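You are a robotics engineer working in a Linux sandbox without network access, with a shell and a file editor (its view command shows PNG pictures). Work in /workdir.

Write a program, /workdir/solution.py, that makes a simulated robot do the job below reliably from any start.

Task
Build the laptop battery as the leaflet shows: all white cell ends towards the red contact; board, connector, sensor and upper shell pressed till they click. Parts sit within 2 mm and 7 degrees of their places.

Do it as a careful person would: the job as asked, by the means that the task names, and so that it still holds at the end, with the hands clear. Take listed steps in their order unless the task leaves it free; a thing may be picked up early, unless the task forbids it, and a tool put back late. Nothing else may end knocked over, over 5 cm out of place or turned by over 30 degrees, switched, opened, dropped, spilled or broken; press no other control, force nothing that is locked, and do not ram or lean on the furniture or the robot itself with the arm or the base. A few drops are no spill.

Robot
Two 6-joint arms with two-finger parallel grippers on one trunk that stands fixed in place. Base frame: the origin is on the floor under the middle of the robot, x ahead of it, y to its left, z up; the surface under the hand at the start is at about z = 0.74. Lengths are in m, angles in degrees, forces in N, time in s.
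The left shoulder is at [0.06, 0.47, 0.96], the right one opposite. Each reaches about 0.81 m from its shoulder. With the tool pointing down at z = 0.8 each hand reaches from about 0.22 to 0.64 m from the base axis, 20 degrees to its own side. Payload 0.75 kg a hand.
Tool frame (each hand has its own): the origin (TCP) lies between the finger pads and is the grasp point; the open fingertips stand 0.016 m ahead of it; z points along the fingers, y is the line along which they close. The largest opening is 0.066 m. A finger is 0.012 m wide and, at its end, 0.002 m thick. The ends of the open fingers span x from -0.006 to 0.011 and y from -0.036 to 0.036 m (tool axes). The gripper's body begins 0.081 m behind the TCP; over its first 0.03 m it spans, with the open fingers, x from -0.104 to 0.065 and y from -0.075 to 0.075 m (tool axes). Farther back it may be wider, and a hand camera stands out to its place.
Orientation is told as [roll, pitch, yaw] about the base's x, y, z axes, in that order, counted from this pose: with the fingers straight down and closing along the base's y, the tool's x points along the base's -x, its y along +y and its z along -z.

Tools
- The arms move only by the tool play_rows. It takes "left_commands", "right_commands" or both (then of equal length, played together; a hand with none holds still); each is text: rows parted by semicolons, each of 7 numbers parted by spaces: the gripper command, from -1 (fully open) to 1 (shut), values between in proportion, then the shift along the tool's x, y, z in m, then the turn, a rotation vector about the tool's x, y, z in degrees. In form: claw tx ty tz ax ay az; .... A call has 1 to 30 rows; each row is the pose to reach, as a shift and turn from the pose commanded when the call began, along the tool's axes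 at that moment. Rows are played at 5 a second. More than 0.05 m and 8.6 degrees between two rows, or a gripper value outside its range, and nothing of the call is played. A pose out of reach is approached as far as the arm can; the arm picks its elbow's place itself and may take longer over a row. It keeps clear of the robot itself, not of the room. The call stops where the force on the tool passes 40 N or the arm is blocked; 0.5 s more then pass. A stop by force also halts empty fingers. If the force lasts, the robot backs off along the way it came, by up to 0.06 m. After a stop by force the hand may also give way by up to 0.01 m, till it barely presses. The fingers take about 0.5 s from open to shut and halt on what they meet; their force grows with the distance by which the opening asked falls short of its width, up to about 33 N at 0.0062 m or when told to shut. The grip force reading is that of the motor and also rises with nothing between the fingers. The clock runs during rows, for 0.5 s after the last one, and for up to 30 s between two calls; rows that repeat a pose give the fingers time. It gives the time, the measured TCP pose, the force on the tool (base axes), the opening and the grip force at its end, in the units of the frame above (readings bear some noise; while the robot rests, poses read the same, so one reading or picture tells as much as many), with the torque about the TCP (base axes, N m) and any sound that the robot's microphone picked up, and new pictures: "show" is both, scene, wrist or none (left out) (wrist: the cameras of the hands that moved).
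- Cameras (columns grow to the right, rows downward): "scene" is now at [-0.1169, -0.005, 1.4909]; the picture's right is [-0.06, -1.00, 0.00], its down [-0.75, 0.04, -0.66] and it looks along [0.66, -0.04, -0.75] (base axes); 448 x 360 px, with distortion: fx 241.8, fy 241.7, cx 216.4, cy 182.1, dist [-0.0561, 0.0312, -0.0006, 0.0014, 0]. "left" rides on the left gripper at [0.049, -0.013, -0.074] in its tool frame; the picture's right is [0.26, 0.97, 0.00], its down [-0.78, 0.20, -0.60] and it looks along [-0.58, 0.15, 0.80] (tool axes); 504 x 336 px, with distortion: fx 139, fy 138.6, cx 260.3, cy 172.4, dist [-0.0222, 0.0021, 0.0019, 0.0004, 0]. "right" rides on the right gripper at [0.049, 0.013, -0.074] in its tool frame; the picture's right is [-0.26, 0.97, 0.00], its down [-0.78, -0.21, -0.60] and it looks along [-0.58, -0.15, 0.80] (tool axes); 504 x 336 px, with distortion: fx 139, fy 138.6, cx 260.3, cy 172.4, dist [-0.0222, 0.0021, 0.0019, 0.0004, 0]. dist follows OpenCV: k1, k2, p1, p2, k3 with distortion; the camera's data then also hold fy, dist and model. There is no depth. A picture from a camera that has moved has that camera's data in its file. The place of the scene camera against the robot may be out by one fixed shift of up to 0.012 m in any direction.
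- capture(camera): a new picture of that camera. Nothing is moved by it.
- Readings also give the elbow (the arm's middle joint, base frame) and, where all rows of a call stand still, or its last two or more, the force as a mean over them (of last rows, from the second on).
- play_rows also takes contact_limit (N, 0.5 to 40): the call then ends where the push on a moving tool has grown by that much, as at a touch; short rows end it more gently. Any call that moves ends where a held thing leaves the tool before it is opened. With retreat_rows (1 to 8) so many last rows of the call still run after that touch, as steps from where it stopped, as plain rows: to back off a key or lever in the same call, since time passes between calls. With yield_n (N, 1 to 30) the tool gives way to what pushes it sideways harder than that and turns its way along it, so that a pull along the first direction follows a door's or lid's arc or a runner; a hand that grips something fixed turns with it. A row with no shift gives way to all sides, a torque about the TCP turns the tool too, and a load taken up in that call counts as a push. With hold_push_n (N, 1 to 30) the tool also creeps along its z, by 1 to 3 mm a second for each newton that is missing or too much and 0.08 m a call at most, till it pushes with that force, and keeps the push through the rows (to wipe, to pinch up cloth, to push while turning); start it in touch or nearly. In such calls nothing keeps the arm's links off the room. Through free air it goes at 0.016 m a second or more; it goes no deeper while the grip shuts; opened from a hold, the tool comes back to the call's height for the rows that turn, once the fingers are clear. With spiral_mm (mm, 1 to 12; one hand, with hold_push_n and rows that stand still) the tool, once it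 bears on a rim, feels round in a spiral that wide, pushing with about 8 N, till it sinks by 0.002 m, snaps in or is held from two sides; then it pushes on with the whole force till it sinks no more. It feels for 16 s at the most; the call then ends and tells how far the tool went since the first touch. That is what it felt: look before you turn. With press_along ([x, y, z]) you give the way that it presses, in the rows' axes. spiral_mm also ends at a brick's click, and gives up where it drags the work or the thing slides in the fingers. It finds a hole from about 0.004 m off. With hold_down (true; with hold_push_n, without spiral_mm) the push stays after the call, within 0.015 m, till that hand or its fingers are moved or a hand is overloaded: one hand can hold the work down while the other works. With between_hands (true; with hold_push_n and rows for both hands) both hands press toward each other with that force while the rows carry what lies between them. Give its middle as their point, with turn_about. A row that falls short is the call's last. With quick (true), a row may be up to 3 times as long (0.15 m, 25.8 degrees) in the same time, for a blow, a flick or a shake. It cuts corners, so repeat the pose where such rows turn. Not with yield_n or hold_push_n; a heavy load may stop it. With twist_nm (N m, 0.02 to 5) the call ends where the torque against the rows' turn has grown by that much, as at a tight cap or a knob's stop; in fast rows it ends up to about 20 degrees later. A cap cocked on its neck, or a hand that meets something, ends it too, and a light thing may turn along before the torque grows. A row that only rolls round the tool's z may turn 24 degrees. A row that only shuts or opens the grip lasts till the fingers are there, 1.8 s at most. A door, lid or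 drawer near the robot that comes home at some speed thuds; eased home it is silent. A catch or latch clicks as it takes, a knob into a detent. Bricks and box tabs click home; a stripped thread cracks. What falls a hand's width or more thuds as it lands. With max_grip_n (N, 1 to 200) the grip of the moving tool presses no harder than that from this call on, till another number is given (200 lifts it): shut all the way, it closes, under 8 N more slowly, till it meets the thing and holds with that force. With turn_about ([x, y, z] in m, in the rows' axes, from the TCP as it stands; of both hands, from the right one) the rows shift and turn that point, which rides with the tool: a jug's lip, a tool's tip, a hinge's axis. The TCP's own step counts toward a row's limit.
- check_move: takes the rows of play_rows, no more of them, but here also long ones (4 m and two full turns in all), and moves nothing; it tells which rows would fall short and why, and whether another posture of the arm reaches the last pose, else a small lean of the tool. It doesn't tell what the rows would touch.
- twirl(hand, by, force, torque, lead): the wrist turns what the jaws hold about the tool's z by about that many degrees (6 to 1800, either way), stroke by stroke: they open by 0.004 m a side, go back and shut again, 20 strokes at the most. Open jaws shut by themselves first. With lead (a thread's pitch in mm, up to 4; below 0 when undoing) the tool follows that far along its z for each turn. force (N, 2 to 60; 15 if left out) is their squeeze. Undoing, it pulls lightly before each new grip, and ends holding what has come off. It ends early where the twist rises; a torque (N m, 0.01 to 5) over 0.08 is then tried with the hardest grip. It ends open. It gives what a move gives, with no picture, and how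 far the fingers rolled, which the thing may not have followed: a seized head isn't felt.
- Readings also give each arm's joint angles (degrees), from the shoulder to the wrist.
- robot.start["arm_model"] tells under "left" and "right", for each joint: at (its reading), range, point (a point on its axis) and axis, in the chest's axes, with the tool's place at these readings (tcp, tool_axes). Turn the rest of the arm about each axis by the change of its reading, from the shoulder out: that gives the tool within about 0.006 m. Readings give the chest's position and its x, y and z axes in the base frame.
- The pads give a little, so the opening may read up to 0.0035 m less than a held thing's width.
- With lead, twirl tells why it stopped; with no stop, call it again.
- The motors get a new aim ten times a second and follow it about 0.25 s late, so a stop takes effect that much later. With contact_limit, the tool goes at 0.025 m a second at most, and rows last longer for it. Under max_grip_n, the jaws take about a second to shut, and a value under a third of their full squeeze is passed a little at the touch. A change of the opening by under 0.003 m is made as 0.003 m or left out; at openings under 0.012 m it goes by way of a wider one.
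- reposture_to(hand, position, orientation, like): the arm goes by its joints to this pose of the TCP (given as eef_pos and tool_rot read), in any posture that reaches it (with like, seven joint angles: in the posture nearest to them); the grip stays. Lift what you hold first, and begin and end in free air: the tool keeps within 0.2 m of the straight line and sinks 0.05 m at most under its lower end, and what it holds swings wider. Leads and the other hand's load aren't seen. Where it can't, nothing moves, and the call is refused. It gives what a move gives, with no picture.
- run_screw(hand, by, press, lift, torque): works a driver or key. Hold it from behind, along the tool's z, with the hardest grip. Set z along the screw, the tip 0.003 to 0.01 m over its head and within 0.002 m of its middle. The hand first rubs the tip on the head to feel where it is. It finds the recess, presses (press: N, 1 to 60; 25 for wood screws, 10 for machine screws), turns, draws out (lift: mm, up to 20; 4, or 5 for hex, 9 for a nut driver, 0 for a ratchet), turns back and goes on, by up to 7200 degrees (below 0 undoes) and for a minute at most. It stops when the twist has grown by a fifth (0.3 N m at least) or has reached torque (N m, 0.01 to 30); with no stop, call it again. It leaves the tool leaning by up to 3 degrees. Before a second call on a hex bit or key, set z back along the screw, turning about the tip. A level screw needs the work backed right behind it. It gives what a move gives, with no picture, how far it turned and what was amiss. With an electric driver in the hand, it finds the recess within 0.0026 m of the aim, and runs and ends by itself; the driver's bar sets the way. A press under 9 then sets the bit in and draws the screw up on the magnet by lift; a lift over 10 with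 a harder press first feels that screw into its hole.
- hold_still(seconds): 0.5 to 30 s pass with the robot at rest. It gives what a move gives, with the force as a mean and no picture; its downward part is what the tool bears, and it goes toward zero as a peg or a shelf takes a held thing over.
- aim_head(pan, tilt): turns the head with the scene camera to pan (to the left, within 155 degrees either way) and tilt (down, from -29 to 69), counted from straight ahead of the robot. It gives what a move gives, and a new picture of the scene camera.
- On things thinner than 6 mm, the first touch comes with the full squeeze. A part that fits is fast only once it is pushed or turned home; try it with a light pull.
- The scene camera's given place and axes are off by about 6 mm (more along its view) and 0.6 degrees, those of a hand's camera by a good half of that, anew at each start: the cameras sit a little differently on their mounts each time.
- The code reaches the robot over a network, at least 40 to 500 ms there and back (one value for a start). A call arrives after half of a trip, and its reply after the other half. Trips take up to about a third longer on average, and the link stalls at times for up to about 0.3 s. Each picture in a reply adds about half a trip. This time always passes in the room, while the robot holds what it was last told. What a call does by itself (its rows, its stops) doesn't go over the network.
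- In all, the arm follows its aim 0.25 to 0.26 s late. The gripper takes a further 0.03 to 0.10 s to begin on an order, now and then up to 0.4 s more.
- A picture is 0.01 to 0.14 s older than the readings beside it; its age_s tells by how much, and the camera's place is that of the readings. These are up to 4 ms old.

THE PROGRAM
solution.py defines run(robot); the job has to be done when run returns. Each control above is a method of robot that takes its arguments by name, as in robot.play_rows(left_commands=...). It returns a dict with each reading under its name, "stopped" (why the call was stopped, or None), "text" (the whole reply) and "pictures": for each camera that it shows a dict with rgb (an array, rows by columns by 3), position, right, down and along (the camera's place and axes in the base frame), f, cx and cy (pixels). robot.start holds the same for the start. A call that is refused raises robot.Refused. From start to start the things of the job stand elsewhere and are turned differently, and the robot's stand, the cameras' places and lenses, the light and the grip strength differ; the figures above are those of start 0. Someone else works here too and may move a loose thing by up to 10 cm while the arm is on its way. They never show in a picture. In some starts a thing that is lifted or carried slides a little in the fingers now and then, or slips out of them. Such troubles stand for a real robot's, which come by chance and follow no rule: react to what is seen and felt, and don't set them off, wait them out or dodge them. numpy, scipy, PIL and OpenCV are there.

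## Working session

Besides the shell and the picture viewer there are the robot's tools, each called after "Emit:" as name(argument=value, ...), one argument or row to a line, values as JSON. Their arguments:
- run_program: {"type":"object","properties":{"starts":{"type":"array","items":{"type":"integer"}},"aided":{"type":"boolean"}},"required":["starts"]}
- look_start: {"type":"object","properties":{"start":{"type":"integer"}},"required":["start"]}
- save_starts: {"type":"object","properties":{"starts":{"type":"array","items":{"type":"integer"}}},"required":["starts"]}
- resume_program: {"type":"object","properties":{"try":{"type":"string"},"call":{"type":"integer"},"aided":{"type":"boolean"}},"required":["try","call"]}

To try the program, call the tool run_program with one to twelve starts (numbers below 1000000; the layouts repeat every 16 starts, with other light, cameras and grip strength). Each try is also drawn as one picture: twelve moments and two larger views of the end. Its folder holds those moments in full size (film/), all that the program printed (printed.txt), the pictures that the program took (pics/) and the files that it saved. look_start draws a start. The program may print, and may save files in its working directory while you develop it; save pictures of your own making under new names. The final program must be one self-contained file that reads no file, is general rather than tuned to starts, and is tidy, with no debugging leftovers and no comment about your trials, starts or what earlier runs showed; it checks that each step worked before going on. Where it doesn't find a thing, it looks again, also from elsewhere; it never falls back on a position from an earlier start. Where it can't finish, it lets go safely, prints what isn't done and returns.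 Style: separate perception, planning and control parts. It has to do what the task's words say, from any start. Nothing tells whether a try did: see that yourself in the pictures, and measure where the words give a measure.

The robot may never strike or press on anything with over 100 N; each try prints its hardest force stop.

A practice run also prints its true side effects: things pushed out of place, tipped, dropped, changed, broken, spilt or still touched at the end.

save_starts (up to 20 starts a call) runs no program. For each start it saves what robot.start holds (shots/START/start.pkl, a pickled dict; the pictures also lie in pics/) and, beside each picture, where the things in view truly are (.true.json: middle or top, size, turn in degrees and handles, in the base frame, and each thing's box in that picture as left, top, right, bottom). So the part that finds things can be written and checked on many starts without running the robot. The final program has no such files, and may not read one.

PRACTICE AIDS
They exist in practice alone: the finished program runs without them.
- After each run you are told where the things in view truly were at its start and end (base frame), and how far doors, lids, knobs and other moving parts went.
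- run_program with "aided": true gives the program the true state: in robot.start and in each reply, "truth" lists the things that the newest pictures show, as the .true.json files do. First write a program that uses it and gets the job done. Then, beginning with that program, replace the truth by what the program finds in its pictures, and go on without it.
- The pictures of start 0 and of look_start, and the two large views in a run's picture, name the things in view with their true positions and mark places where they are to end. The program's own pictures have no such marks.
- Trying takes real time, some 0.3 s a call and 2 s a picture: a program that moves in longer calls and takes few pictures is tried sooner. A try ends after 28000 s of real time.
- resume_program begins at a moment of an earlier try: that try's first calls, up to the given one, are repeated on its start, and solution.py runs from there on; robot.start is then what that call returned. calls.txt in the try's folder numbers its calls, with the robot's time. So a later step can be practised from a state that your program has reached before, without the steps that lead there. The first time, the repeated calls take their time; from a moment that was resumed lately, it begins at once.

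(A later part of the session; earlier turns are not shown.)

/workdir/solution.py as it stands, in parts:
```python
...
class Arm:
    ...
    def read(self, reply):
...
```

```bash
cd /workdir && dev/save r22; dev/build && wc -l solution.py src/*.py && python3 -c "import ast;ast.parse(open('solution.py').read())" && ls runs | tail -10
```

```text
  2704 solution.py
   177 src/a_geom.py
   178 src/b_models.py
   275 src/c_fit.py
   274 src/d_detect.py
   297 src/d_find.py
   144 src/e_kin.py
   466 src/f_plan.py
   150 src/g_arm.py
   266 src/h_handle.py
   254 src/i_fit.py
   138 src/j_job.py
  5323 total
020_start98
020_start99
021_start110
021_start111
021_start112
021_start114
021_start115
021_start121
021_start122
021_start123
```

Emit:
run_program(
  starts=[130,131,137,138,139,113,116,117],
  aided=true,
)

```text
start 130: the program ran to its end; ended at 1187 s after 616 calls; force stops 1, the hardest at 40 N; side effects: none; picture: runs/022_start130/film.png
truly, at the start (base frame, m): minus contact middle [0.328, -0.295, 0.755], turned -89.0 degrees; bridge contact middle [0.329, -0.343, 0.755], turned -89.0 degrees; bridge contact middle [0.394, -0.294, 0.755], turned -89.0 degrees; plus contact middle [0.395, -0.342, 0.755], turned -89.0 degrees; battery cell middle [0.394, 0.054, 0.749], turned 179.0 degrees; battery cell middle [0.282, 0.135, 0.749], turned -77.0 degrees; battery cell middle [0.361, -0.065, 0.749], turned -135.0 degrees; battery cell middle [0.628, -0.053, 0.749], turned -88.0 degrees; battery cell middle [0.34, -0.167, 0.749], turned 152.0 degrees; battery cell middle [0.666, 0.144, 0.749], turned 115.0 degrees; control board middle [0.528, -0.418, 0.743], turned 120.0 degrees; connector middle [0.631, -0.214, 0.743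], turned -105.0 degrees; heat sensor middle [0.304, -0.048, 0.743], turned 49.0 degrees; upper battery shell middle [0.533, -0.071, 0.747], turned -86.0 degrees; contact rest middle [0.421, -0.317, 0.745], turned -89.0 degrees; red lead middle [0.352, -0.435, 0.742]
truly, at the end (base frame, m): minus contact middle [0.444, 0.016, 0.751], turned 90.0 degrees; bridge contact middle [0.444, -0.125, 0.751], turned -90.0 degrees; bridge contact middle [0.444, -0.054, 0.751], turned 90.0 degrees; plus contact middle [0.444, -0.195, 0.751], turned -90.0 degrees; battery cell middle [0.454, -0.16, 0.751], turned -90.0 degrees; battery cell middle [0.432, -0.019, 0.751], turned -90.0 degrees; battery cell middle [0.455, -0.019, 0.751], turned -90.0 degrees; battery cell middle [0.433, -0.089, 0.751], turned -90.0 degrees; battery cell middle [0.454, -0.089, 0.751], turned -90.0 degrees; battery cell middle [0.432, -0.16, 0.751], turned -90.0 degrees; connector middle [0.47, -0.144, 0.754], turned 90.0 degrees; heat sensor middle [0.47, -0.181, 0.751], turned 90.0 degrees; upper battery shell middle [0.448, -0.09, 0.756], turned -90.0 degrees; red lead middle [0.352, -0.435, 0.742]; contact rest middle [0.421, -0.318, 0.745], turned -88.0 degrees; wide red plug middle [0.45, -0.41, 0.744], turned -90.0 degrees
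The battery is built.

start 131: the program ran to its end; ended at 1232 s after 571 calls; force stops 0; side effects: none; picture: runs/022_start131/film.png
truly, at the start (base frame, m): minus contact middle [0.373, -0.139, 0.755], turned -83.0 degrees; bridge contact middle [0.379, -0.187, 0.755], turned -83.0 degrees; bridge contact middle [0.439, -0.131, 0.755], turned -83.0 degrees; plus contact middle [0.444, -0.179, 0.755], turned -83.0 degrees; battery cell middle [0.288, 0.158, 0.749], turned 178.0 degrees; battery cell middle [0.287, 0.2, 0.749], turned -171.0 degrees; battery cell middle [0.364, 0.16, 0.749], turned -99.0 degrees; battery cell middle [0.301, 0.098, 0.749], turned -38.0 degrees; battery cell middle [0.353, -0.004, 0.749], turned 69.0 degrees; battery cell middle [0.591, 0.201, 0.749], turned 49.0 degrees; control board middle [0.638, -0.129, 0.743], turned -87.0 degrees; connector middle [0.291, -0.022, 0.743], turned -45.0 degrees; heat sensor middle [0.311, -0.214, 0.743], turned -175.0 degrees; upper battery shell middle [0.578, 0.053, 0.747], turned -93.0 degrees; contact rest middle [0.467, -0.152, 0.745], turned -83.0 degrees; wide red plug middle [0.45, -0.26, 0.744], turned -90.0 degrees
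truly, at the end (base frame, m): connector middle [0.469, 0.005, 0.754], turned 90.0 degrees; upper battery shell middle [0.448, 0.06, 0.756], turned -90.0 degrees; yellow lead middle [0.352, -0.405, 0.742]; red lead middle [0.352, -0.285, 0.742]; white tray middle [0.418, 0.45, 0.757], turned -90.0 degrees; wide yellow plug middle [0.45, -0.38, 0.744], turned -90.0 degrees; slim yellow plug middle [0.45, -0.43, 0.744], turned -90.0 degrees; slim red plug middle [0.45, -0.31, 0.744], turned -90.0 degrees; blue lead middle [0.352, -0.525, 0.742]; cell rest middle [0.448, 0.27, 0.745], turned -90.0 degrees; wide red plug middle [0.45, -0.26, 0.744], turned -90.0 degrees; wide blue plug middle [0.45, -0.5, 0.744], turned -90.0 degrees; slim blue plug middle [0.45, -0.55, 0.744], turned -90.0 degrees; white phone middle [0.603, -0.342, 0.816], turned -90.0 degrees; pink phone middle [0.603, -0.424, 0.816], turned -90.0 degrees; swab tube middle [0.598, 0.375, 0.78], turned -90.0 degrees
The battery is built.

start 137: the program ran to its end; ended at 1381 s after 642 calls; force stops 0; side effects: none; picture: runs/022_start137/film.png
truly, at the start (base frame, m): minus contact middle [0.406, -0.231, 0.755], turned -90.0 degrees; bridge contact middle [0.406, -0.279, 0.755], turned -90.0 degrees; bridge contact middle [0.472, -0.231, 0.755], turned -90.0 degrees; plus contact middle [0.472, -0.279, 0.755], turned -90.0 degrees; battery cell middle [0.372, 0.184, 0.755], turned -90.0 degrees; battery cell middle [0.399, -0.036, 0.749], turned -122.0 degrees; battery cell middle [0.418, -0.136, 0.749], turned -64.0 degrees; battery cell middle [0.662, 0.082, 0.749], turned 6.0 degrees; battery cell middle [0.654, 0.164, 0.749], turned 131.0 degrees; battery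 cell middle [0.408, 0.063, 0.749], turned 162.0 degrees; control board middle [0.658, -0.239, 0.743], turned 60.0 degrees; connector middle [0.338, 0.057, 0.743], turned 146.0 degrees; heat sensor middle [0.398, -0.384, 0.743], turned 179.0 degrees; upper battery shell middle [0.661, -0.062, 0.747], turned -80.0 degrees; red lead middle [0.402, -0.385, 0.742]; yellow lead middle [0.402, -0.505, 0.742]
truly, at the end (base frame, m): bridge contact middle [0.493, -0.075, 0.751], turned 90.0 degrees; battery cell middle [0.504, -0.04, 0.751], turned -90.0 degrees; battery cell middle [0.482, -0.041, 0.751], turned -90.0 degrees; battery cell middle [0.482, -0.11, 0.751], turned -91.0 degrees; control board middle [0.519, 0.011, 0.751], turned 90.0 degrees; upper battery shell middle [0.498, -0.04, 0.756], turned -90.0 degrees; red lead middle [0.402, -0.385, 0.742]; yellow lead middle [0.402, -0.505, 0.742]; white tray middle [0.468, 0.35, 0.757], turned -90.0 degrees; slim red plug middle [0.5, -0.41, 0.744], turned -90.0 degrees; wide red plug middle [0.5, -0.36, 0.744], turned -90.0 degrees; wide yellow plug middle [0.5, -0.48, 0.744], turned -90.0 degrees; contact rest middle [0.498, -0.256, 0.745], turned -89.0 degrees; slim yellow plug middle [0.5, -0.53, 0.744], turned -90.0 degrees; cell rest middle [0.472, 0.184, 0.745], turned -90.0 degrees; blue lead middle [0.402, -0.625, 0.742]
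The battery is built.

start 138: the program ran to its end; ended at 1476 s after 749 calls; force stops 0; side effects: none; picture: runs/022_start138/film.png
truly, at the start (base frame, m): minus contact middle [0.412, -0.136, 0.755], turned -92.0 degrees; bridge contact middle [0.41, -0.184, 0.755], turned -92.0 degrees; plus contact middle [0.476, -0.186, 0.755], turned -92.0 degrees; battery cell middle [0.376, 0.098, 0.749], turned 21.0 degrees; battery cell middle [0.438, 0.27, 0.755], turned 90.0 degrees; battery cell middle [0.436, -0.035, 0.749], turned 94.0 degrees; battery cell middle [0.388, 0.153, 0.749], turned -167.0 degrees; battery cell middle [0.326, 0.247, 0.749], turned 51.0 degrees; battery cell middle [0.411, 0.194, 0.749], turned 174.0 degrees; control board middle [0.339, -0.1, 0.743], turned -86.0 degrees; connector middle [0.351, -0.009, 0.743], turned -1.0 degrees; heat sensor middle [0.361, 0.041, 0.743], turned -45.0 degrees; upper battery shell middle [0.63, 0.049, 0.747], turned -88.0 degrees; red lead middle [0.402, -0.285, 0.742]; contact rest middle [0.503, -0.163, 0.745], turned -92.0 degrees; wide red plug middle [0.5, -0.26, 0.744], turned -90.0 degrees
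truly, at the end (base frame, m): connector middle [0.519, 0.005, 0.754], turned 91.0 degrees; upper battery shell middle [0.497, 0.061, 0.756], turned -90.0 degrees; yellow lead middle [0.402, -0.405, 0.742]; red lead middle [0.402, -0.285, 0.742]; white tray middle [0.468, 0.45, 0.757], turned -90.0 degrees; blue lead middle [0.402, -0.525, 0.742]; wide yellow plug middle [0.5, -0.38, 0.744], turned -90.0 degrees; slim yellow plug middle [0.5, -0.43, 0.744], turned -90.0 degrees; slim red plug middle [0.5, -0.31, 0.744], turned -90.0 degrees; cell rest middle [0.498, 0.27, 0.745], turned -90.0 degrees; wide red plug middle [0.5, -0.26, 0.744], turned -90.0 degrees; wide blue plug middle [0.5, -0.5, 0.744], turned -90.0 degrees; slim blue plug middle [0.5, -0.55, 0.744], turned -90.0 degrees; contact rest middle [0.507, -0.159, 0.745], turned -93.0 degrees; white phone middle [0.653, -0.342, 0.816], turned -90.0 degrees; pink phone middle [0.653, -0.424, 0.816], turned -90.0 degrees
The battery is built.

start 139: the program ran to its end; ended at 137 s after 35 calls; force stops 0; side effects: none; picture: runs/022_start139/film.png
truly, at the start (base frame, m): minus contact middle [0.405, -0.114, 0.755], turned -98.0 degrees; bridge contact middle [0.399, -0.162, 0.755], turned -98.0 degrees; bridge contact middle [0.471, -0.124, 0.755], turned -98.0 degrees; plus contact middle [0.464, -0.171, 0.755], turned -98.0 degrees; battery cell middle [0.355, 0.105, 0.749], turned 2.0 degrees; battery cell middle [0.644, 0.218, 0.752], turned 153.0 degrees; battery cell middle [0.437, 0.101, 0.749], turned -84.0 degrees; battery cell middle [0.331, 0.295, 0.749], turned 178.0 degrees; battery cell middle [0.4, -0.01, 0.749], turned 124.0 degrees; battery cell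 middle [0.71, 0.33, 0.749], turned 96.0 degrees; control board middle [0.645, -0.131, 0.747], turned -139.0 degrees; connector middle [0.423, 0.174, 0.743], turned 65.0 degrees; heat sensor middle [0.356, -0.279, 0.743], turned -1.0 degrees; upper battery shell middle [0.592, 0.063, 0.747], turned -92.0 degrees; red lead middle [0.402, -0.285, 0.742]; contact rest middle [0.493, -0.151, 0.745], turned -98.0 degrees
truly, at the end (base frame, m): bridge contact middle [0.471, -0.124, 0.755], turned -98.0 degrees; plus contact middle [0.464, -0.171, 0.755], turned -98.0 degrees; battery cell middle [0.355, 0.105, 0.749], turned 2.0 degrees; battery cell middle [0.644, 0.218, 0.752], turned 153.0 degrees; battery cell middle [0.449, 0.016, 0.749], turned -84.0 degrees; battery cell middle [0.331, 0.295, 0.749], turned 178.0 degrees; battery cell middle [0.4, -0.01, 0.749], turned 124.0 degrees; battery cell middle [0.71, 0.33, 0.749], turned 96.0 degrees; control board middle [0.645, -0.131, 0.747], turned -139.0 degrees; connector middle [0.423, 0.174, 0.743], turned 65.0 degrees; heat sensor middle [0.356, -0.279, 0.743], turned -1.0 degrees; upper battery shell middle [0.592, 0.063, 0.747], turned -92.0 degrees; yellow lead middle [0.402, -0.405, 0.742]; red lead middle [0.402, -0.285, 0.742]; white tray middle [0.468, 0.45, 0.757], turned -90.0 degrees; blue lead middle [0.402, -0.525, 0.742]
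Stopped: the left hand's camera does not make out the lower shell.
Not done: minus contact, bridge contact, bridge contact, plus contact, control board, connector, heat sensor, battery cell, battery cell, battery cell, battery cell, battery cell, battery cell, upper battery shell.

start 113: the program ran to its end; ended at 1117 s after 624 calls; force stops 0; side effects: none; picture: runs/022_start113/film.png
truly, at the start (base frame, m): minus contact middle [0.383, -0.114, 0.755], turned -97.0 degrees; bridge contact middle [0.378, -0.161, 0.755], turned -97.0 degrees; bridge contact middle [0.449, -0.121, 0.755], turned -97.0 degrees; plus contact middle [0.443, -0.169, 0.755], turned -97.0 degrees; battery cell middle [0.362, 0.009, 0.749], turned -24.0 degrees; battery cell middle [0.348, 0.263, 0.755], turned -88.0 degrees; battery cell middle [0.652, 0.174, 0.749], turned -104.0 degrees; battery cell middle [0.342, 0.123, 0.749], turned 15.0 degrees; battery cell middle [0.28, 0.186, 0.749], turned -87.0 degrees; battery cell middle [0.3, 0.281, 0.749], turned 85.0 degrees; control board middle [0.592, -0.121, 0.749], turned -30.0 degrees; connector middle [0.3, -0.188, 0.743], turned -46.0 degrees; heat sensor middle [0.283, 0.004, 0.743], turned -120.0 degrees; upper battery shell middle [0.563, 0.052, 0.747], turned -93.0 degrees; cell rest middle [0.449, 0.257, 0.745], turned -89.0 degrees; lower battery shell middle [0.448, 0.06, 0.746], turned -90.0 degrees
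truly, at the end (base frame, m): minus contact middle [0.433, 0.125, 0.752], turned -91.0 degrees; bridge contact middle [0.51, -0.001, 0.742], turned -59.0 degrees; bridge contact middle [0.431, 0.053, 0.754], turned -91.0 degrees; battery cell middle [0.362, 0.009, 0.749], turned -24.0 degrees; battery cell middle [0.348, 0.263, 0.755], turned -88.0 degrees; battery cell middle [0.342, 0.123, 0.749], turned 15.0 degrees; battery cell middle [0.28, 0.186, 0.749], turned -87.0 degrees; battery cell middle [0.3, 0.281, 0.749], turned 85.0 degrees; control board middle [0.457, 0.068, 0.753], turned 89.0 degrees; connector middle [0.475, 0.018, 0.746], turned 88.0 degrees; heat sensor middle [0.283, 0.004, 0.743], turned -120.0 degrees; upper battery shell middle [0.563, 0.052, 0.747], turned -93.0 degrees; lower battery shell middle [0.434, 0.018, 0.749], turned -91.0 degrees; contact rest middle [0.472, -0.151, 0.745], turned -96.0 degrees; cell rest middle [0.449, 0.257, 0.745], turned -89.0 degrees; yellow lead middle [0.352, -0.405, 0.742]
out of time

start 116: the program ran to its end; ended at 1311 s after 566 calls; force stops 0; side effects: none; picture: runs/022_start116/film.png
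truly, at the start (base frame, m): minus contact middle [0.382, -0.047, 0.755], turned -88.0 degrees; bridge contact middle [0.384, -0.095, 0.755], turned -88.0 degrees; bridge contact middle [0.448, -0.045, 0.755], turned -88.0 degrees; plus contact middle [0.45, -0.093, 0.755], turned -88.0 degrees; battery cell middle [0.61, 0.256, 0.749], turned 149.0 degrees; battery cell middle [0.278, 0.34, 0.749], turned 63.0 degrees; battery cell middle [0.358, 0.288, 0.749], turned -180.0 degrees; battery cell middle [0.595, 0.343, 0.749], turned 56.0 degrees; battery cell middle [0.583, 0.048, 0.749], turned -107.0 degrees; battery cell middle [0.605, 0.174, 0.749], turned 164.0 degrees; control board middle [0.501, -0.174, 0.743], turned 22.0 degrees; connector middle [0.396, 0.191, 0.743], turned -84.0 degrees; heat sensor middle [0.452, -0.016, 0.749], turned 162.0 degrees; upper battery shell middle [0.316, 0.14, 0.747], turned 78.0 degrees; cell rest middle [0.448, 0.37, 0.745], turned -90.0 degrees; lower battery shell middle [0.448, 0.16, 0.746], turned -90.0 degrees
truly, at the end (base frame, m): minus contact middle [0.443, 0.264, 0.751], turned -90.0 degrees; bridge contact middle [0.443, 0.194, 0.751], turned -90.0 degrees; bridge contact middle [0.443, 0.124, 0.751], turned -90.0 degrees; plus contact middle [0.443, 0.056, 0.754], turned -90.0 degrees; battery cell middle [0.61, 0.256, 0.749], turned 149.0 degrees; battery cell middle [0.278, 0.34, 0.749], turned 63.0 degrees; battery cell middle [0.358, 0.288, 0.749], turned -180.0 degrees; battery cell middle [0.595, 0.343, 0.749], turned 56.0 degrees; battery cell middle [0.583, 0.048, 0.749], turned -107.0 degrees; control board middle [0.469, 0.211, 0.751], turned 90.0 degrees; connector middle [0.468, 0.106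, 0.758], turned 89.0 degrees; heat sensor middle [0.452, -0.017, 0.749], turned 162.0 degrees; upper battery shell middle [0.316, 0.14, 0.747], turned 78.0 degrees; lower battery shell middle [0.448, 0.16, 0.746], turned -90.0 degrees; contact rest middle [0.475, -0.069, 0.745], turned -88.0 degrees; wide red plug middle [0.45, -0.16, 0.744], turned -90.0 degrees
out of time

start 117: the program ran to its end; ended at 1152 s after 577 calls; force stops 0; side effects: none; picture: runs/022_start117/film.png
truly, at the start (base frame, m): minus contact middle [0.361, -0.184, 0.755], turned -91.0 degrees; bridge contact middle [0.36, -0.232, 0.755], turned -91.0 degrees; bridge contact middle [0.427, -0.185, 0.755], turned -91.0 degrees; plus contact middle [0.426, -0.233, 0.755], turned -91.0 degrees; battery cell middle [0.462, 0.156, 0.749], turned 174.0 degrees; battery cell middle [0.303, 0.125, 0.749], turned -135.0 degrees; battery cell middle [0.638, 0.151, 0.749], turned -122.0 degrees; battery cell middle [0.468, 0.22, 0.755], turned -90.0 degrees; battery cell middle [0.324, 0.024, 0.749], turned 117.0 degrees; battery cell middle [0.658, 0.283, 0.749], turned 115.0 degrees; control board middle [0.344, -0.068, 0.743], turned 135.0 degrees; connector middle [0.322, -0.261, 0.748], turned 171.0 degrees; heat sensor middle [0.393, -0.142, 0.743], turned 67.0 degrees; upper battery shell middle [0.565, -0.016, 0.747], turned -74.0 degrees; contact rest middle [0.452, -0.209, 0.745], turned -91.0 degrees; wide red plug middle [0.45, -0.31, 0.744], turned -90.0 degrees
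truly, at the end (base frame, m): upper battery shell middle [0.448, 0.01, 0.756], turned -90.0 degrees; red lead middle [0.352, -0.335, 0.742]; yellow lead middle [0.352, -0.455, 0.742]; white tray middle [0.418, 0.4, 0.757], turned -90.0 degrees; slim red plug middle [0.45, -0.36, 0.744], turned -90.0 degrees; wide yellow plug middle [0.45, -0.43, 0.744], turned -90.0 degrees; wide red plug middle [0.45, -0.31, 0.744], turned -90.0 degrees; slim yellow plug middle [0.45, -0.48, 0.744], turned -90.0 degrees; blue lead middle [0.352, -0.575, 0.742]; cell rest middle [0.448, 0.22, 0.745], turned -90.0 degrees; wide blue plug middle [0.45, -0.55, 0.744], turned -90.0 degrees; contact rest middle [0.452, -0.21, 0.745], turned -91.0 degrees; white phone middle [0.603, -0.392, 0.816], turned -90.0 degrees; pink phone middle [0.603, -0.474, 0.816], turned -90.0 degrees; slim blue plug middle [0.45, -0.6, 0.744], turned -90.0 degrees; dust brush middle [0.598, 0.4, 0.782], turned -90.0 degrees
The battery is built.
```

```bash
cd /workdir && for s in 130 131 137 138 117; do echo "== $s"; grep -E "pop|MEND|STOPPED|TROUBLE" runs/022_start$s/log.txt | cut -c1-200 | head -20; done; echo; cat runs/022_start139/log.txt | cut -c1-260 | head -100
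```

```text
== 130
[173 356] STOPPED stopped in row 3 (right hand): the force on the tool passed its limit at 40 N (the readings are from after the stop); the commanded pose is now the measured one
[173 356] TROUBLE the right arm was stopped
[503 965] TROUBLE the fingers do not get to the battery cell
[514 979] TROUBLE the fingers do not get to the battery cell
[516 982] TROUBLE the battery cell cannot be picked up
[536 1031] TROUBLE the fingers do not get to the battery cell
== 131
[34 132] TROUBLE the minus contact is not where it was seen
[320 732] TROUBLE the fingers have not got the heat sensor
== 137
== 138
[127 301] TROUBLE the fingers have not got the bridge contact
[131 311] TROUBLE the bridge contact is not where it was seen
[147 361] TROUBLE the fingers have not got the bridge contact
[154 375] TROUBLE the fingers have not got the bridge contact
[166 401] TROUBLE the bridge contact is not where it was seen
[501 1012] TROUBLE the fingers have not got the battery cell
[602 1188] STOPPED stopped in row 6 (right hand): the held thing left the tool; the commanded pose is now the measured one
[602 1188] TROUBLE the right arm was stopped
== 117
[396 796] TROUBLE the battery cell is not where it was seen
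[472 942] STOPPED stopped in row 3 (left hand): the held thing left the tool; the commanded pose is now the measured one
[472 942] TROUBLE the left arm was stopped

[17 45]  fit 0 mount left agr 0.57 len 3856 [1.1 -0.8 -1.4 0.3 0.1 0.1]
[17 45]  fit 1 shell left agr 0.47 len 2315 [-0.1 1.2 -0.7 1.9 -0.1 -0.9]
[17 45]  fit 2 shell left agr 0.24 len 1501 [-2.9 1.5 -0.8 -0.4 0.6 -0.9]
[17 45]  fit 3 shell left agr 0.35 len 3618 [-0.7 -0.5 -0.4 6.0 -1.5 2.5]
[17 45]  fit 4 shell left agr 0.10 len 1886 [-0.7 0.3 -0.6 -0.4 -0.2 -0.1]
[17 45]  fit 5 shell left agr 0.13 len 1243 [4.9 0.1 0.9 1.5 0.6 1.7]
[17 45]  fit 6 shell left agr 0.10 len 1886 [-0.7 0.3 -0.6 -0.4 -0.2 -0.0]
[17 45]  fit 7 shell left agr 0.13 len 1245 [5.0 0.1 1.0 1.7 0.6 1.7]
[25 81]  fit 8 mount left agr 0.69 len 3863 [-0.0 0.0 0.1 0.0 0.0 0.0]
[25 81]  fit 9 shell left agr 0.41 len 2463 [1.0 -3.4 1.0 0.7 1.3 -0.0]
[25 81]  fit 10 shell left agr 0.11 len 2209 [-3.1 -2.4 -2.1 1.7 -0.9 -1.4]
[25 81]  fit 11 shell left agr 0.40 len 4908 [0.3 1.7 0.9 4.6 -1.6 2.3]
[25 81]  fit 12 shell left agr 0.15 len 3164 [-0.4 0.5 -0.2 -0.7 -0.2 -0.9]
[25 81]  fit 13 shell left agr 0.17 len 2801 [2.6 -1.6 -0.3 1.2 -1.7 -1.1]
[25 81]  fit 14 shell left agr 0.11 len 2203 [-2.2 -1.8 -1.7 1.1 -0.6 -1.5]
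[25 81]  fit 15 shell left agr 0.39 len 3230 [3.6 -4.3 -0.5 0.1 3.0 0.1]
[25 81]  fit 16 shell left agr 0.18 len 2758 [1.8 -1.2 0.2 1.2 -2.4 -1.7]
[34 124]  fit 17 mount left agr 0.64 len 3858 [-0.0 0.0 -0.0 0.0 0.0 0.0]
[34 124]  fit 18 shell left agr 0.12 len 4280 [-1.1 -1.7 -0.4 -0.4 -0.6 -1.5]
[34 124]  fit 19 shell left agr 0.47 len 2430 [1.3 2.0 0.1 0.3 0.8 0.4]
[34 124]  fit 20 shell left agr 0.35 len 4021 [0.3 1.6 1.1 3.3 -1.0 1.0]
[34 124]  fit 21 shell left agr 0.49 len 2867 [-0.6 -0.2 0.4 -1.7 -0.2 0.4]
[34 124]  fit 22 shell left agr 0.17 len 2517 [0.3 -2.1 -0.0 1.7 -0.4 -1.4]
[34 124]  fit 23 shell left agr 0.15 len 2809 [-1.4 -0.8 0.2 0.2 -1.5 -1.2]
[34 124]  fit 24 shell left agr 0.17 len 2516 [0.3 -2.0 -0.1 1.6 -0.6 -1.4]
[36 137] real 207 cpu 20
```

```bash
cd /workdir && cat src/d_find.py
```

```text
# ======================================================================================
# Perception: what is known of the things on the table
# ======================================================================================

class Part:
    """One part: loose, held by an arm, or seated in the lower shell."""

    def __init__(self, kind, T):
        self.kind, self.lying = kind, T
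        self.holder = self.in_hand = self.width = None
        self.place, self.confirmed, self.shaky = None, False, False
        self.tries = self.regrasps = self.presses = 0
        self.doubt()

    def doubt(self):
        """Leave it open which way round it is."""
        self.twins, self.evidence = self.kind.twins, np.zeros(len(self.kind.twins))

    @property
    def undecided(self):
        return len(self.twins) > 1 and np.ptp(self.evidence) < 6

    @property
    def pose(self):
        return self.holder.tool @ self.in_hand if self.holder else self.lying

    @property
    def grip(self):
        """How far along it from its middle it is held."""
        return (inv(self.in_hand) @ TIP)[1, 3]

    def at_rest(self):
        """Its pose, no deeper in the table than a hand may be out; contacts and the upper shell never lie askew."""
        kind, T = self.kind, self.lying
        if kind in (*CONTACTS, LID):
            up = T[:3, np.abs(T[2, :3]).argmax()]
            T = about(shift(T[:3, 3]), to_vector(swing(up * np.sign(up[2]), Z))) @ T
        low = T[2, 3] - (kind.half[0] if kind is CELL else kind.half[np.abs(T[2, :3]).argmax()])
        return shift(max(TABLE_Z - 1.3 - low, 0) * Z) @ T

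    def toppled(self):
        """How it would lie after falling to either side, if it stands on a narrow side."""
        T, half = self.at_rest(), self.kind.half
        if self.kind in (CELL, LID) or abs(T[2, 0]) > 0.5:
            return []
        height, across = self.kind.height(T), unit(T[:3, 0] * (1, 1, 0))
        foot = shift(T[:3, 3] - height * Z)
        return [about(foot @ shift(k * half[0] * across), np.r_[0, 0, 0, 90 * k * np.cross(Z, across)]) @ T for k in (-1, 1)]

    def reframe(self, spin):
        """Give the part other axes, as one of its symmetries allows."""
        self.lying = self.lying @ spin
        if self.holder:
            self.in_hand = self.in_hand @ spin

    def grasped(self, arm, width):
        """The shutting fingers bring the part in line with themselves."""
        T = inv(arm.tool) @ self.lying
        axes = T[:3, :3]
        if self.kind is CELL:
            across = unit(Y - axes[:, 1] * axes[1, 1])
        else:
            across = axes[:, np.abs(axes[1]).argmax()]
        T = about(shift(T[:3, 3]), to_vector(swing(across * np.sign(across[1]), Y))) @ T
        T[1, 3] = 0
        self.holder, self.in_hand, self.width, self.confirmed = arm, T, width, True
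        self.tries = self.presses = 0

    def released(self):
        self.lying, self.holder, self.shaky = self.pose, None, True

    @property
    def dropped(self):
        return self.holder.gap < (SHUT if self.kind is BOARD else 0.45 * self.width)


class Sighting(collections.namedtuple("Sighting", "kind pose share agreement twins evidence")):
    """A fitted pose, how well tones and edges bear it out, and which other ways round the part may be."""

    @property
    def seen(self):
        if self.kind is LID:
            return self.agreement > 0.3
        return self.share > 0.15 or self.share > -0.3 and self.agreement > 0.15

    @property
    def score(self):
        return self.share + 2 * self.agreement


def calibrate_camera(arm, views):
    """Find how the camera truly sits on the hand, from the fingers in its pictures."""
    def sight(view):
        return view, lambda x: fingers(view.pose @ inv(arm.mount @ from_vector(x)), view.gap), ()

    fit = Fit([sight(view) for view in views], [3, 3, 9, 0.35, 0.35, 0.35]).search().search((1.6, 0.8), 300).refine()
    trace_fit("mount " + arm.side, fit)  #dev
    arm.mount = arm.mount @ from_vector(fit.x)


class Bench:
    """The lower shell in its nest, which all positions are told against, the parts and the rest."""

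    def __init__(self):
        self.shell, self.play, self.clutter = None, np.zeros(3), None
        self.parts, self.decoys, self.last_seen = [], [], {}

    def seat(self, place):
        return self.shell @ place

    def seat_part(self, part, place):
        part.place, part.lying = place, self.seat(place)

    def nest(self, play):
        return self.shell @ from_vector([play[0], play[1], 0, 0, 0, play[2]])

    @property
    def fixture(self):
        return [(SHELL, self.shell), (NEST, self.nest(self.play))]

    def in_shell(self, part):
        return (np.abs(apply(inv(self.shell), part.pose[:3, 3])[:2]) < (36, 125)).all()

    def solids(self, but=None):
        """What stands in the way of a hand; the shell is told in full for a part that lies in it."""
        fine = but and not but.holder and self.in_shell(but)
        shell = self.fixture if fine else [(SHELL_SOLID, self.shell)]
        return shell + [(TRUNK, UPRIGHT)] + [(part.kind.solid, part.lying) for part in self.parts
                                             if part is not but and not part.holder]

    def around(self, view, but=None):
        """The bodies that may hide something in a hand's picture, or lie behind it."""
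        return view.hand + [(part.kind.shape, part.pose) for part in self.parts if part is not but]

    def liking(self, kind, laid_out, points, on_rest):
        """How likely a part is at some points: near the shell, near where it was, and contacts on their rest."""
        def beyond(spot, radius):
            return (np.linalg.norm((points - spot)[..., :2], axis=-1) - radius).clip(0) / 200

        lost = [beyond(spot, 120).clip(max=0.3) for spot in self.last_seen.get(kind, [])]
        return 0.4 * on_rest * (laid_out and kind in CONTACTS) - beyond(self.shell[:3, 3], 370) - (np.min(lost, 0) if lost else 0)

    def take_stock(self, views, kinds, laid_out):
        """Find the parts that are missing in the list, as they are laid out or as they may have fallen.
        Things that have been mistaken for one count less."""
        listed = [(part.kind.shape, part.pose) for part in self.parts]
        if laid_out:
            survey = Survey(views, listed + [(SHELL_SOLID, self.shell)])
        else:
            survey = Survey(views, [], listed + self.fixture) if LID in kinds else Survey(views, listed, self.fixture)
        for kind in kinds:
            missing, liking = len(kind.places) - len(self.of_kind(kind)), functools.partial(self.liking, kind, laid_out)
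            found = [(score - 0.2 * sum(k is kind and distance(T, D)[0] < 15 for k, D in self.decoys), T)
                     for mark in kind.marks[:1 if laid_out else 2] if missing
                     for score, T in survey.find(kind, mark, missing + 5, liking)]
            found.sort(key=lambda one: -one[0])
            note("found", kind.name, [(round(s, 2), *T[:3, 3].round()) for s, T in found[:missing + 4]])  #dev
            for score, T in found:
                others = self.of_kind(kind)
                if score > 0.1 and len(others) < len(kind.places) and all(distance(T, one.pose)[0] > 14 for one in others):
                    self.parts.append(Part(kind, T))
                    self.parts[-1].confirmed, self.parts[-1].shaky = score > 0.75, not laid_out
        self.clutter = self.clutter or survey.clutter(self.solids())

    def count_seated(self, views):
        """Strike off the parts whose colour is not seen in their places, and tell whether all are there."""
        survey, count = Survey(views, []), len(self.parts)
        for part in [part for part in self.parts if part.place is not None and part.kind not in CONTACTS]:
            half = part.kind.half
            top = apply(part.lying, level(np.linspace(-3, 3, 7), np.linspace(-0.6, 0.6, 9) * half[1], half[2] - 1))
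            shown = survey.plan(part.kind.marks[0].colour, top).mean(1).max()
            note("inspect", part.kind.name, "%.2f" % shown)  #dev
            if shown < 0.1:
                self.lose(part)
        return len(self.parts) == count

    def of_kind(self, kind):
        return [part for part in self.parts if part.kind is kind]

    def register(self, view, wide=False):
        """Correct an arm's calibration by the shell and its nest in one of its pictures."""
        arm = view.arm
        tool, doubt = arm.place(view).tool, arm.calibration.doubt()

        def place(x):
            back = about(tool, -doubt @ x[:6])
            return [(SHELL, back @ self.shell), (NEST, back @ self.nest(self.play + x[6:]))]

        fit = Fit([(view, place, self.around(view))], [1] * 6 + [0.3, 0.3, 0.1], reach=330.0 if wide else 240.0)
        if wide:
            fit.search((6.0, 3.0, 1.6), 4000)
        fit.search((1.6, 0.8), 300).refine()
        trace_fit("shell " + arm.side, fit)  #dev
        if fit.agreement < 0.2 or fit.length < 300:
            return False
        found = np.linalg.solve(doubt, to_vector(inv(from_vector(-doubt @ fit.x[:6]))))
        floor = np.linalg.inv(doubt) * 0.05
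        covariance = np.linalg.inv(np.eye(6) + np.linalg.inv(4 * fit.covariance[:6, :6] + floor @ floor.T))
        arm.calibration.learn(found, covariance)
        self.play = (self.play + fit.x[6:]).clip(-1.5, 1.5)
        arm.place(view)
        return True

    def follow(self, part, views, spread, bodies, tag):
        """Fit bodies(x, twin), of which the first is the part, and weigh which way round it is."""
        def fitted(twin, x=None):
            sights = [(view, lambda x: bodies(x, twin), self.around(view, part) + self.fixture)
                      for view in views]
            fit = Fit(sights, spread, x)
            (fit.search(swarm=600) if x is None else fit).refine()
            body, *beside = bodies(fit.x, twin)
            evidence, share = likeness(views[-1], body, beside + sights[-1][2], 0.7) or (0.0, 0.0)
            if part.kind is CONNECTOR:
                evidence = pins_seen(views[-1], body[1], beside + sights[-1][2])
            elif part.kind is LID:
                evidence = window_seen(views[-1], body[1], beside + sights[-1][2])
            elif part.kind is CELL:
                evidence = 600 * fit.agreement + 120 * share
            return fit, body[1], evidence, share

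        fits = [fitted(UPRIGHT)]
        fits += [fitted(twin, None if part.kind is CELL else fits[0][0].x) for twin in part.twins[1:]]
        evidence = part.evidence + [evidence for _, _, evidence, _ in fits]
        order = np.argsort(-evidence, kind="stable")
        order = order[evidence[order] > evidence.max() - 150]
        fit, T, _, share = fits[order[0]]
        trace_fit("%s %s" % (tag, part.kind.name), fit, "share %.2f" % share, evidence - evidence.max())  #dev
        found = Sighting(part.kind, T, share, fit.agreement, inv(part.twins[order[0]]) @ part.twins[order], evidence[order])
        trace_case(self, part, views, spread, bodies, tag, T, found.seen)  #dev
        return found

    def locate(self, part, views, spread):
        """Fit a part that lies free to pictures of it, and tell whether it is there.
        It may have fallen over, and a long one may have been pushed along its length."""
        if part.kind is LID or part.kind in CONTACTS and not self.in_shell(part):
            spread = np.minimum(spread, (20, 20, 2.5, 1, 4 if self.in_shell(part) else 1, 20))

        def fitted(start, spread):
            return self.follow(part, views, spread, lambda x, twin: [
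                (part.kind.shape, about(shift(start[:3, 3]), x) @ start @ twin)], "lying")

        found = fitted(part.at_rest(), spread)
        if found.score < 1.7 and part.kind.half[1] > 30 and spread[0] > 5 and (part.kind is LID or not self.in_shell(part)):
            step, count = min(0.4 * part.kind.half[1], 25), 3 if part.kind is LID else 2
            pushed = max((fitted(part.at_rest() @ shift(0, k * step, 0), spread) for k in range(-count, count + 1) if k),
                         key=lambda sighting: sighting.score)
            found = pushed if pushed.score > found.score + 0.2 and pushed.agreement > found.agreement else found
        for start in part.toppled() if part.shaky and not self.in_shell(part) else ():
            fallen = fitted(start, (6, 6, 2.5, 1, 1, 10))
            if fallen.share > 0.3 and fallen.agreement > found.agreement and fallen.score > found.score + 0.1:
                found = fallen
        seen = found.seen and (part.confirmed or found.score > min(1.5 * part.kind.plain, 0.6))
        if seen:
            part.lying, part.twins, part.evidence, part.shaky = found.pose, found.twins, found.evidence, False
            part.lying = part.lying if self.in_shell(part) else part.at_rest()
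            part.confirmed |= found.score > 1
        return seen

    def locate_held(self, part, view, spread):
        """Fit the way in which a part sits in the fingers; the spread is told at their tips."""
        def bodies(x, twin):
            return [(part.kind.shape, view.tool @ about(TIP, x) @ part.in_hand @ twin)]

        found = self.follow(part, [view], spread, bodies, "held")
        part.in_hand, part.twins, part.evidence = inv(view.tool) @ found.pose, found.twins, found.evidence

    def locate_offered(self, part, views, spread):
        """Where the taking arm, by its own calibration, sees a part that the other hand holds;
        the spread is told along the taker's axes. A thin part seen edge-on fits in several places side by side."""
        start, axes = part.lying, views[-1].tool[:3, :3]

        def fitted(aside):
            def bodies(x, twin):
                T = shift(aside * axes[:, 1]) @ about(pose(axes, start[:3, 3]), x[:6]) @ start
                held = inv(about(TIP, x[6:]) @ part.in_hand)
                return [(part.kind.shape, T @ twin)] + fingers(T @ held, part.holder.gap + 1)

            return self.follow(part, views, np.r_[spread, 0.7, 0.3, 0.7, 2, 2, 1], bodies, "offered")

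        found = max(map(fitted, (0, -3, 3) if part.kind is BOARD else (0,)), key=lambda sighting: sighting.score)
        part.lying, part.twins, part.evidence = found.pose, found.twins, found.evidence
        part.in_hand = part.in_hand @ min(part.kind.twins, key=lambda twin: distance(start @ twin, part.lying)[1])

    def lose(self, part):
        """Strike a part from the list: it is not where or what it was thought to be."""
        if part.holder or part.confirmed:
            self.last_seen.setdefault(part.kind, []).insert(0, part.pose[:3, 3])
        self.decoys += [] if part.holder else [(part.kind, part.lying)]
        self.parts.remove(part)
        part.holder = None

    def offset(self, part, place):
        """How far the ends of a part are from where they belong: aside, along and up."""
        seat = self.seat(place)
        ends = np.outer((-1, 1), part.kind.half[1] * Y)
        offsets = [apply(inv(seat) @ part.pose @ spin, ends) - ends for spin in part.kind.alike[:2]]
        return min(offsets, key=np.linalg.norm)
```

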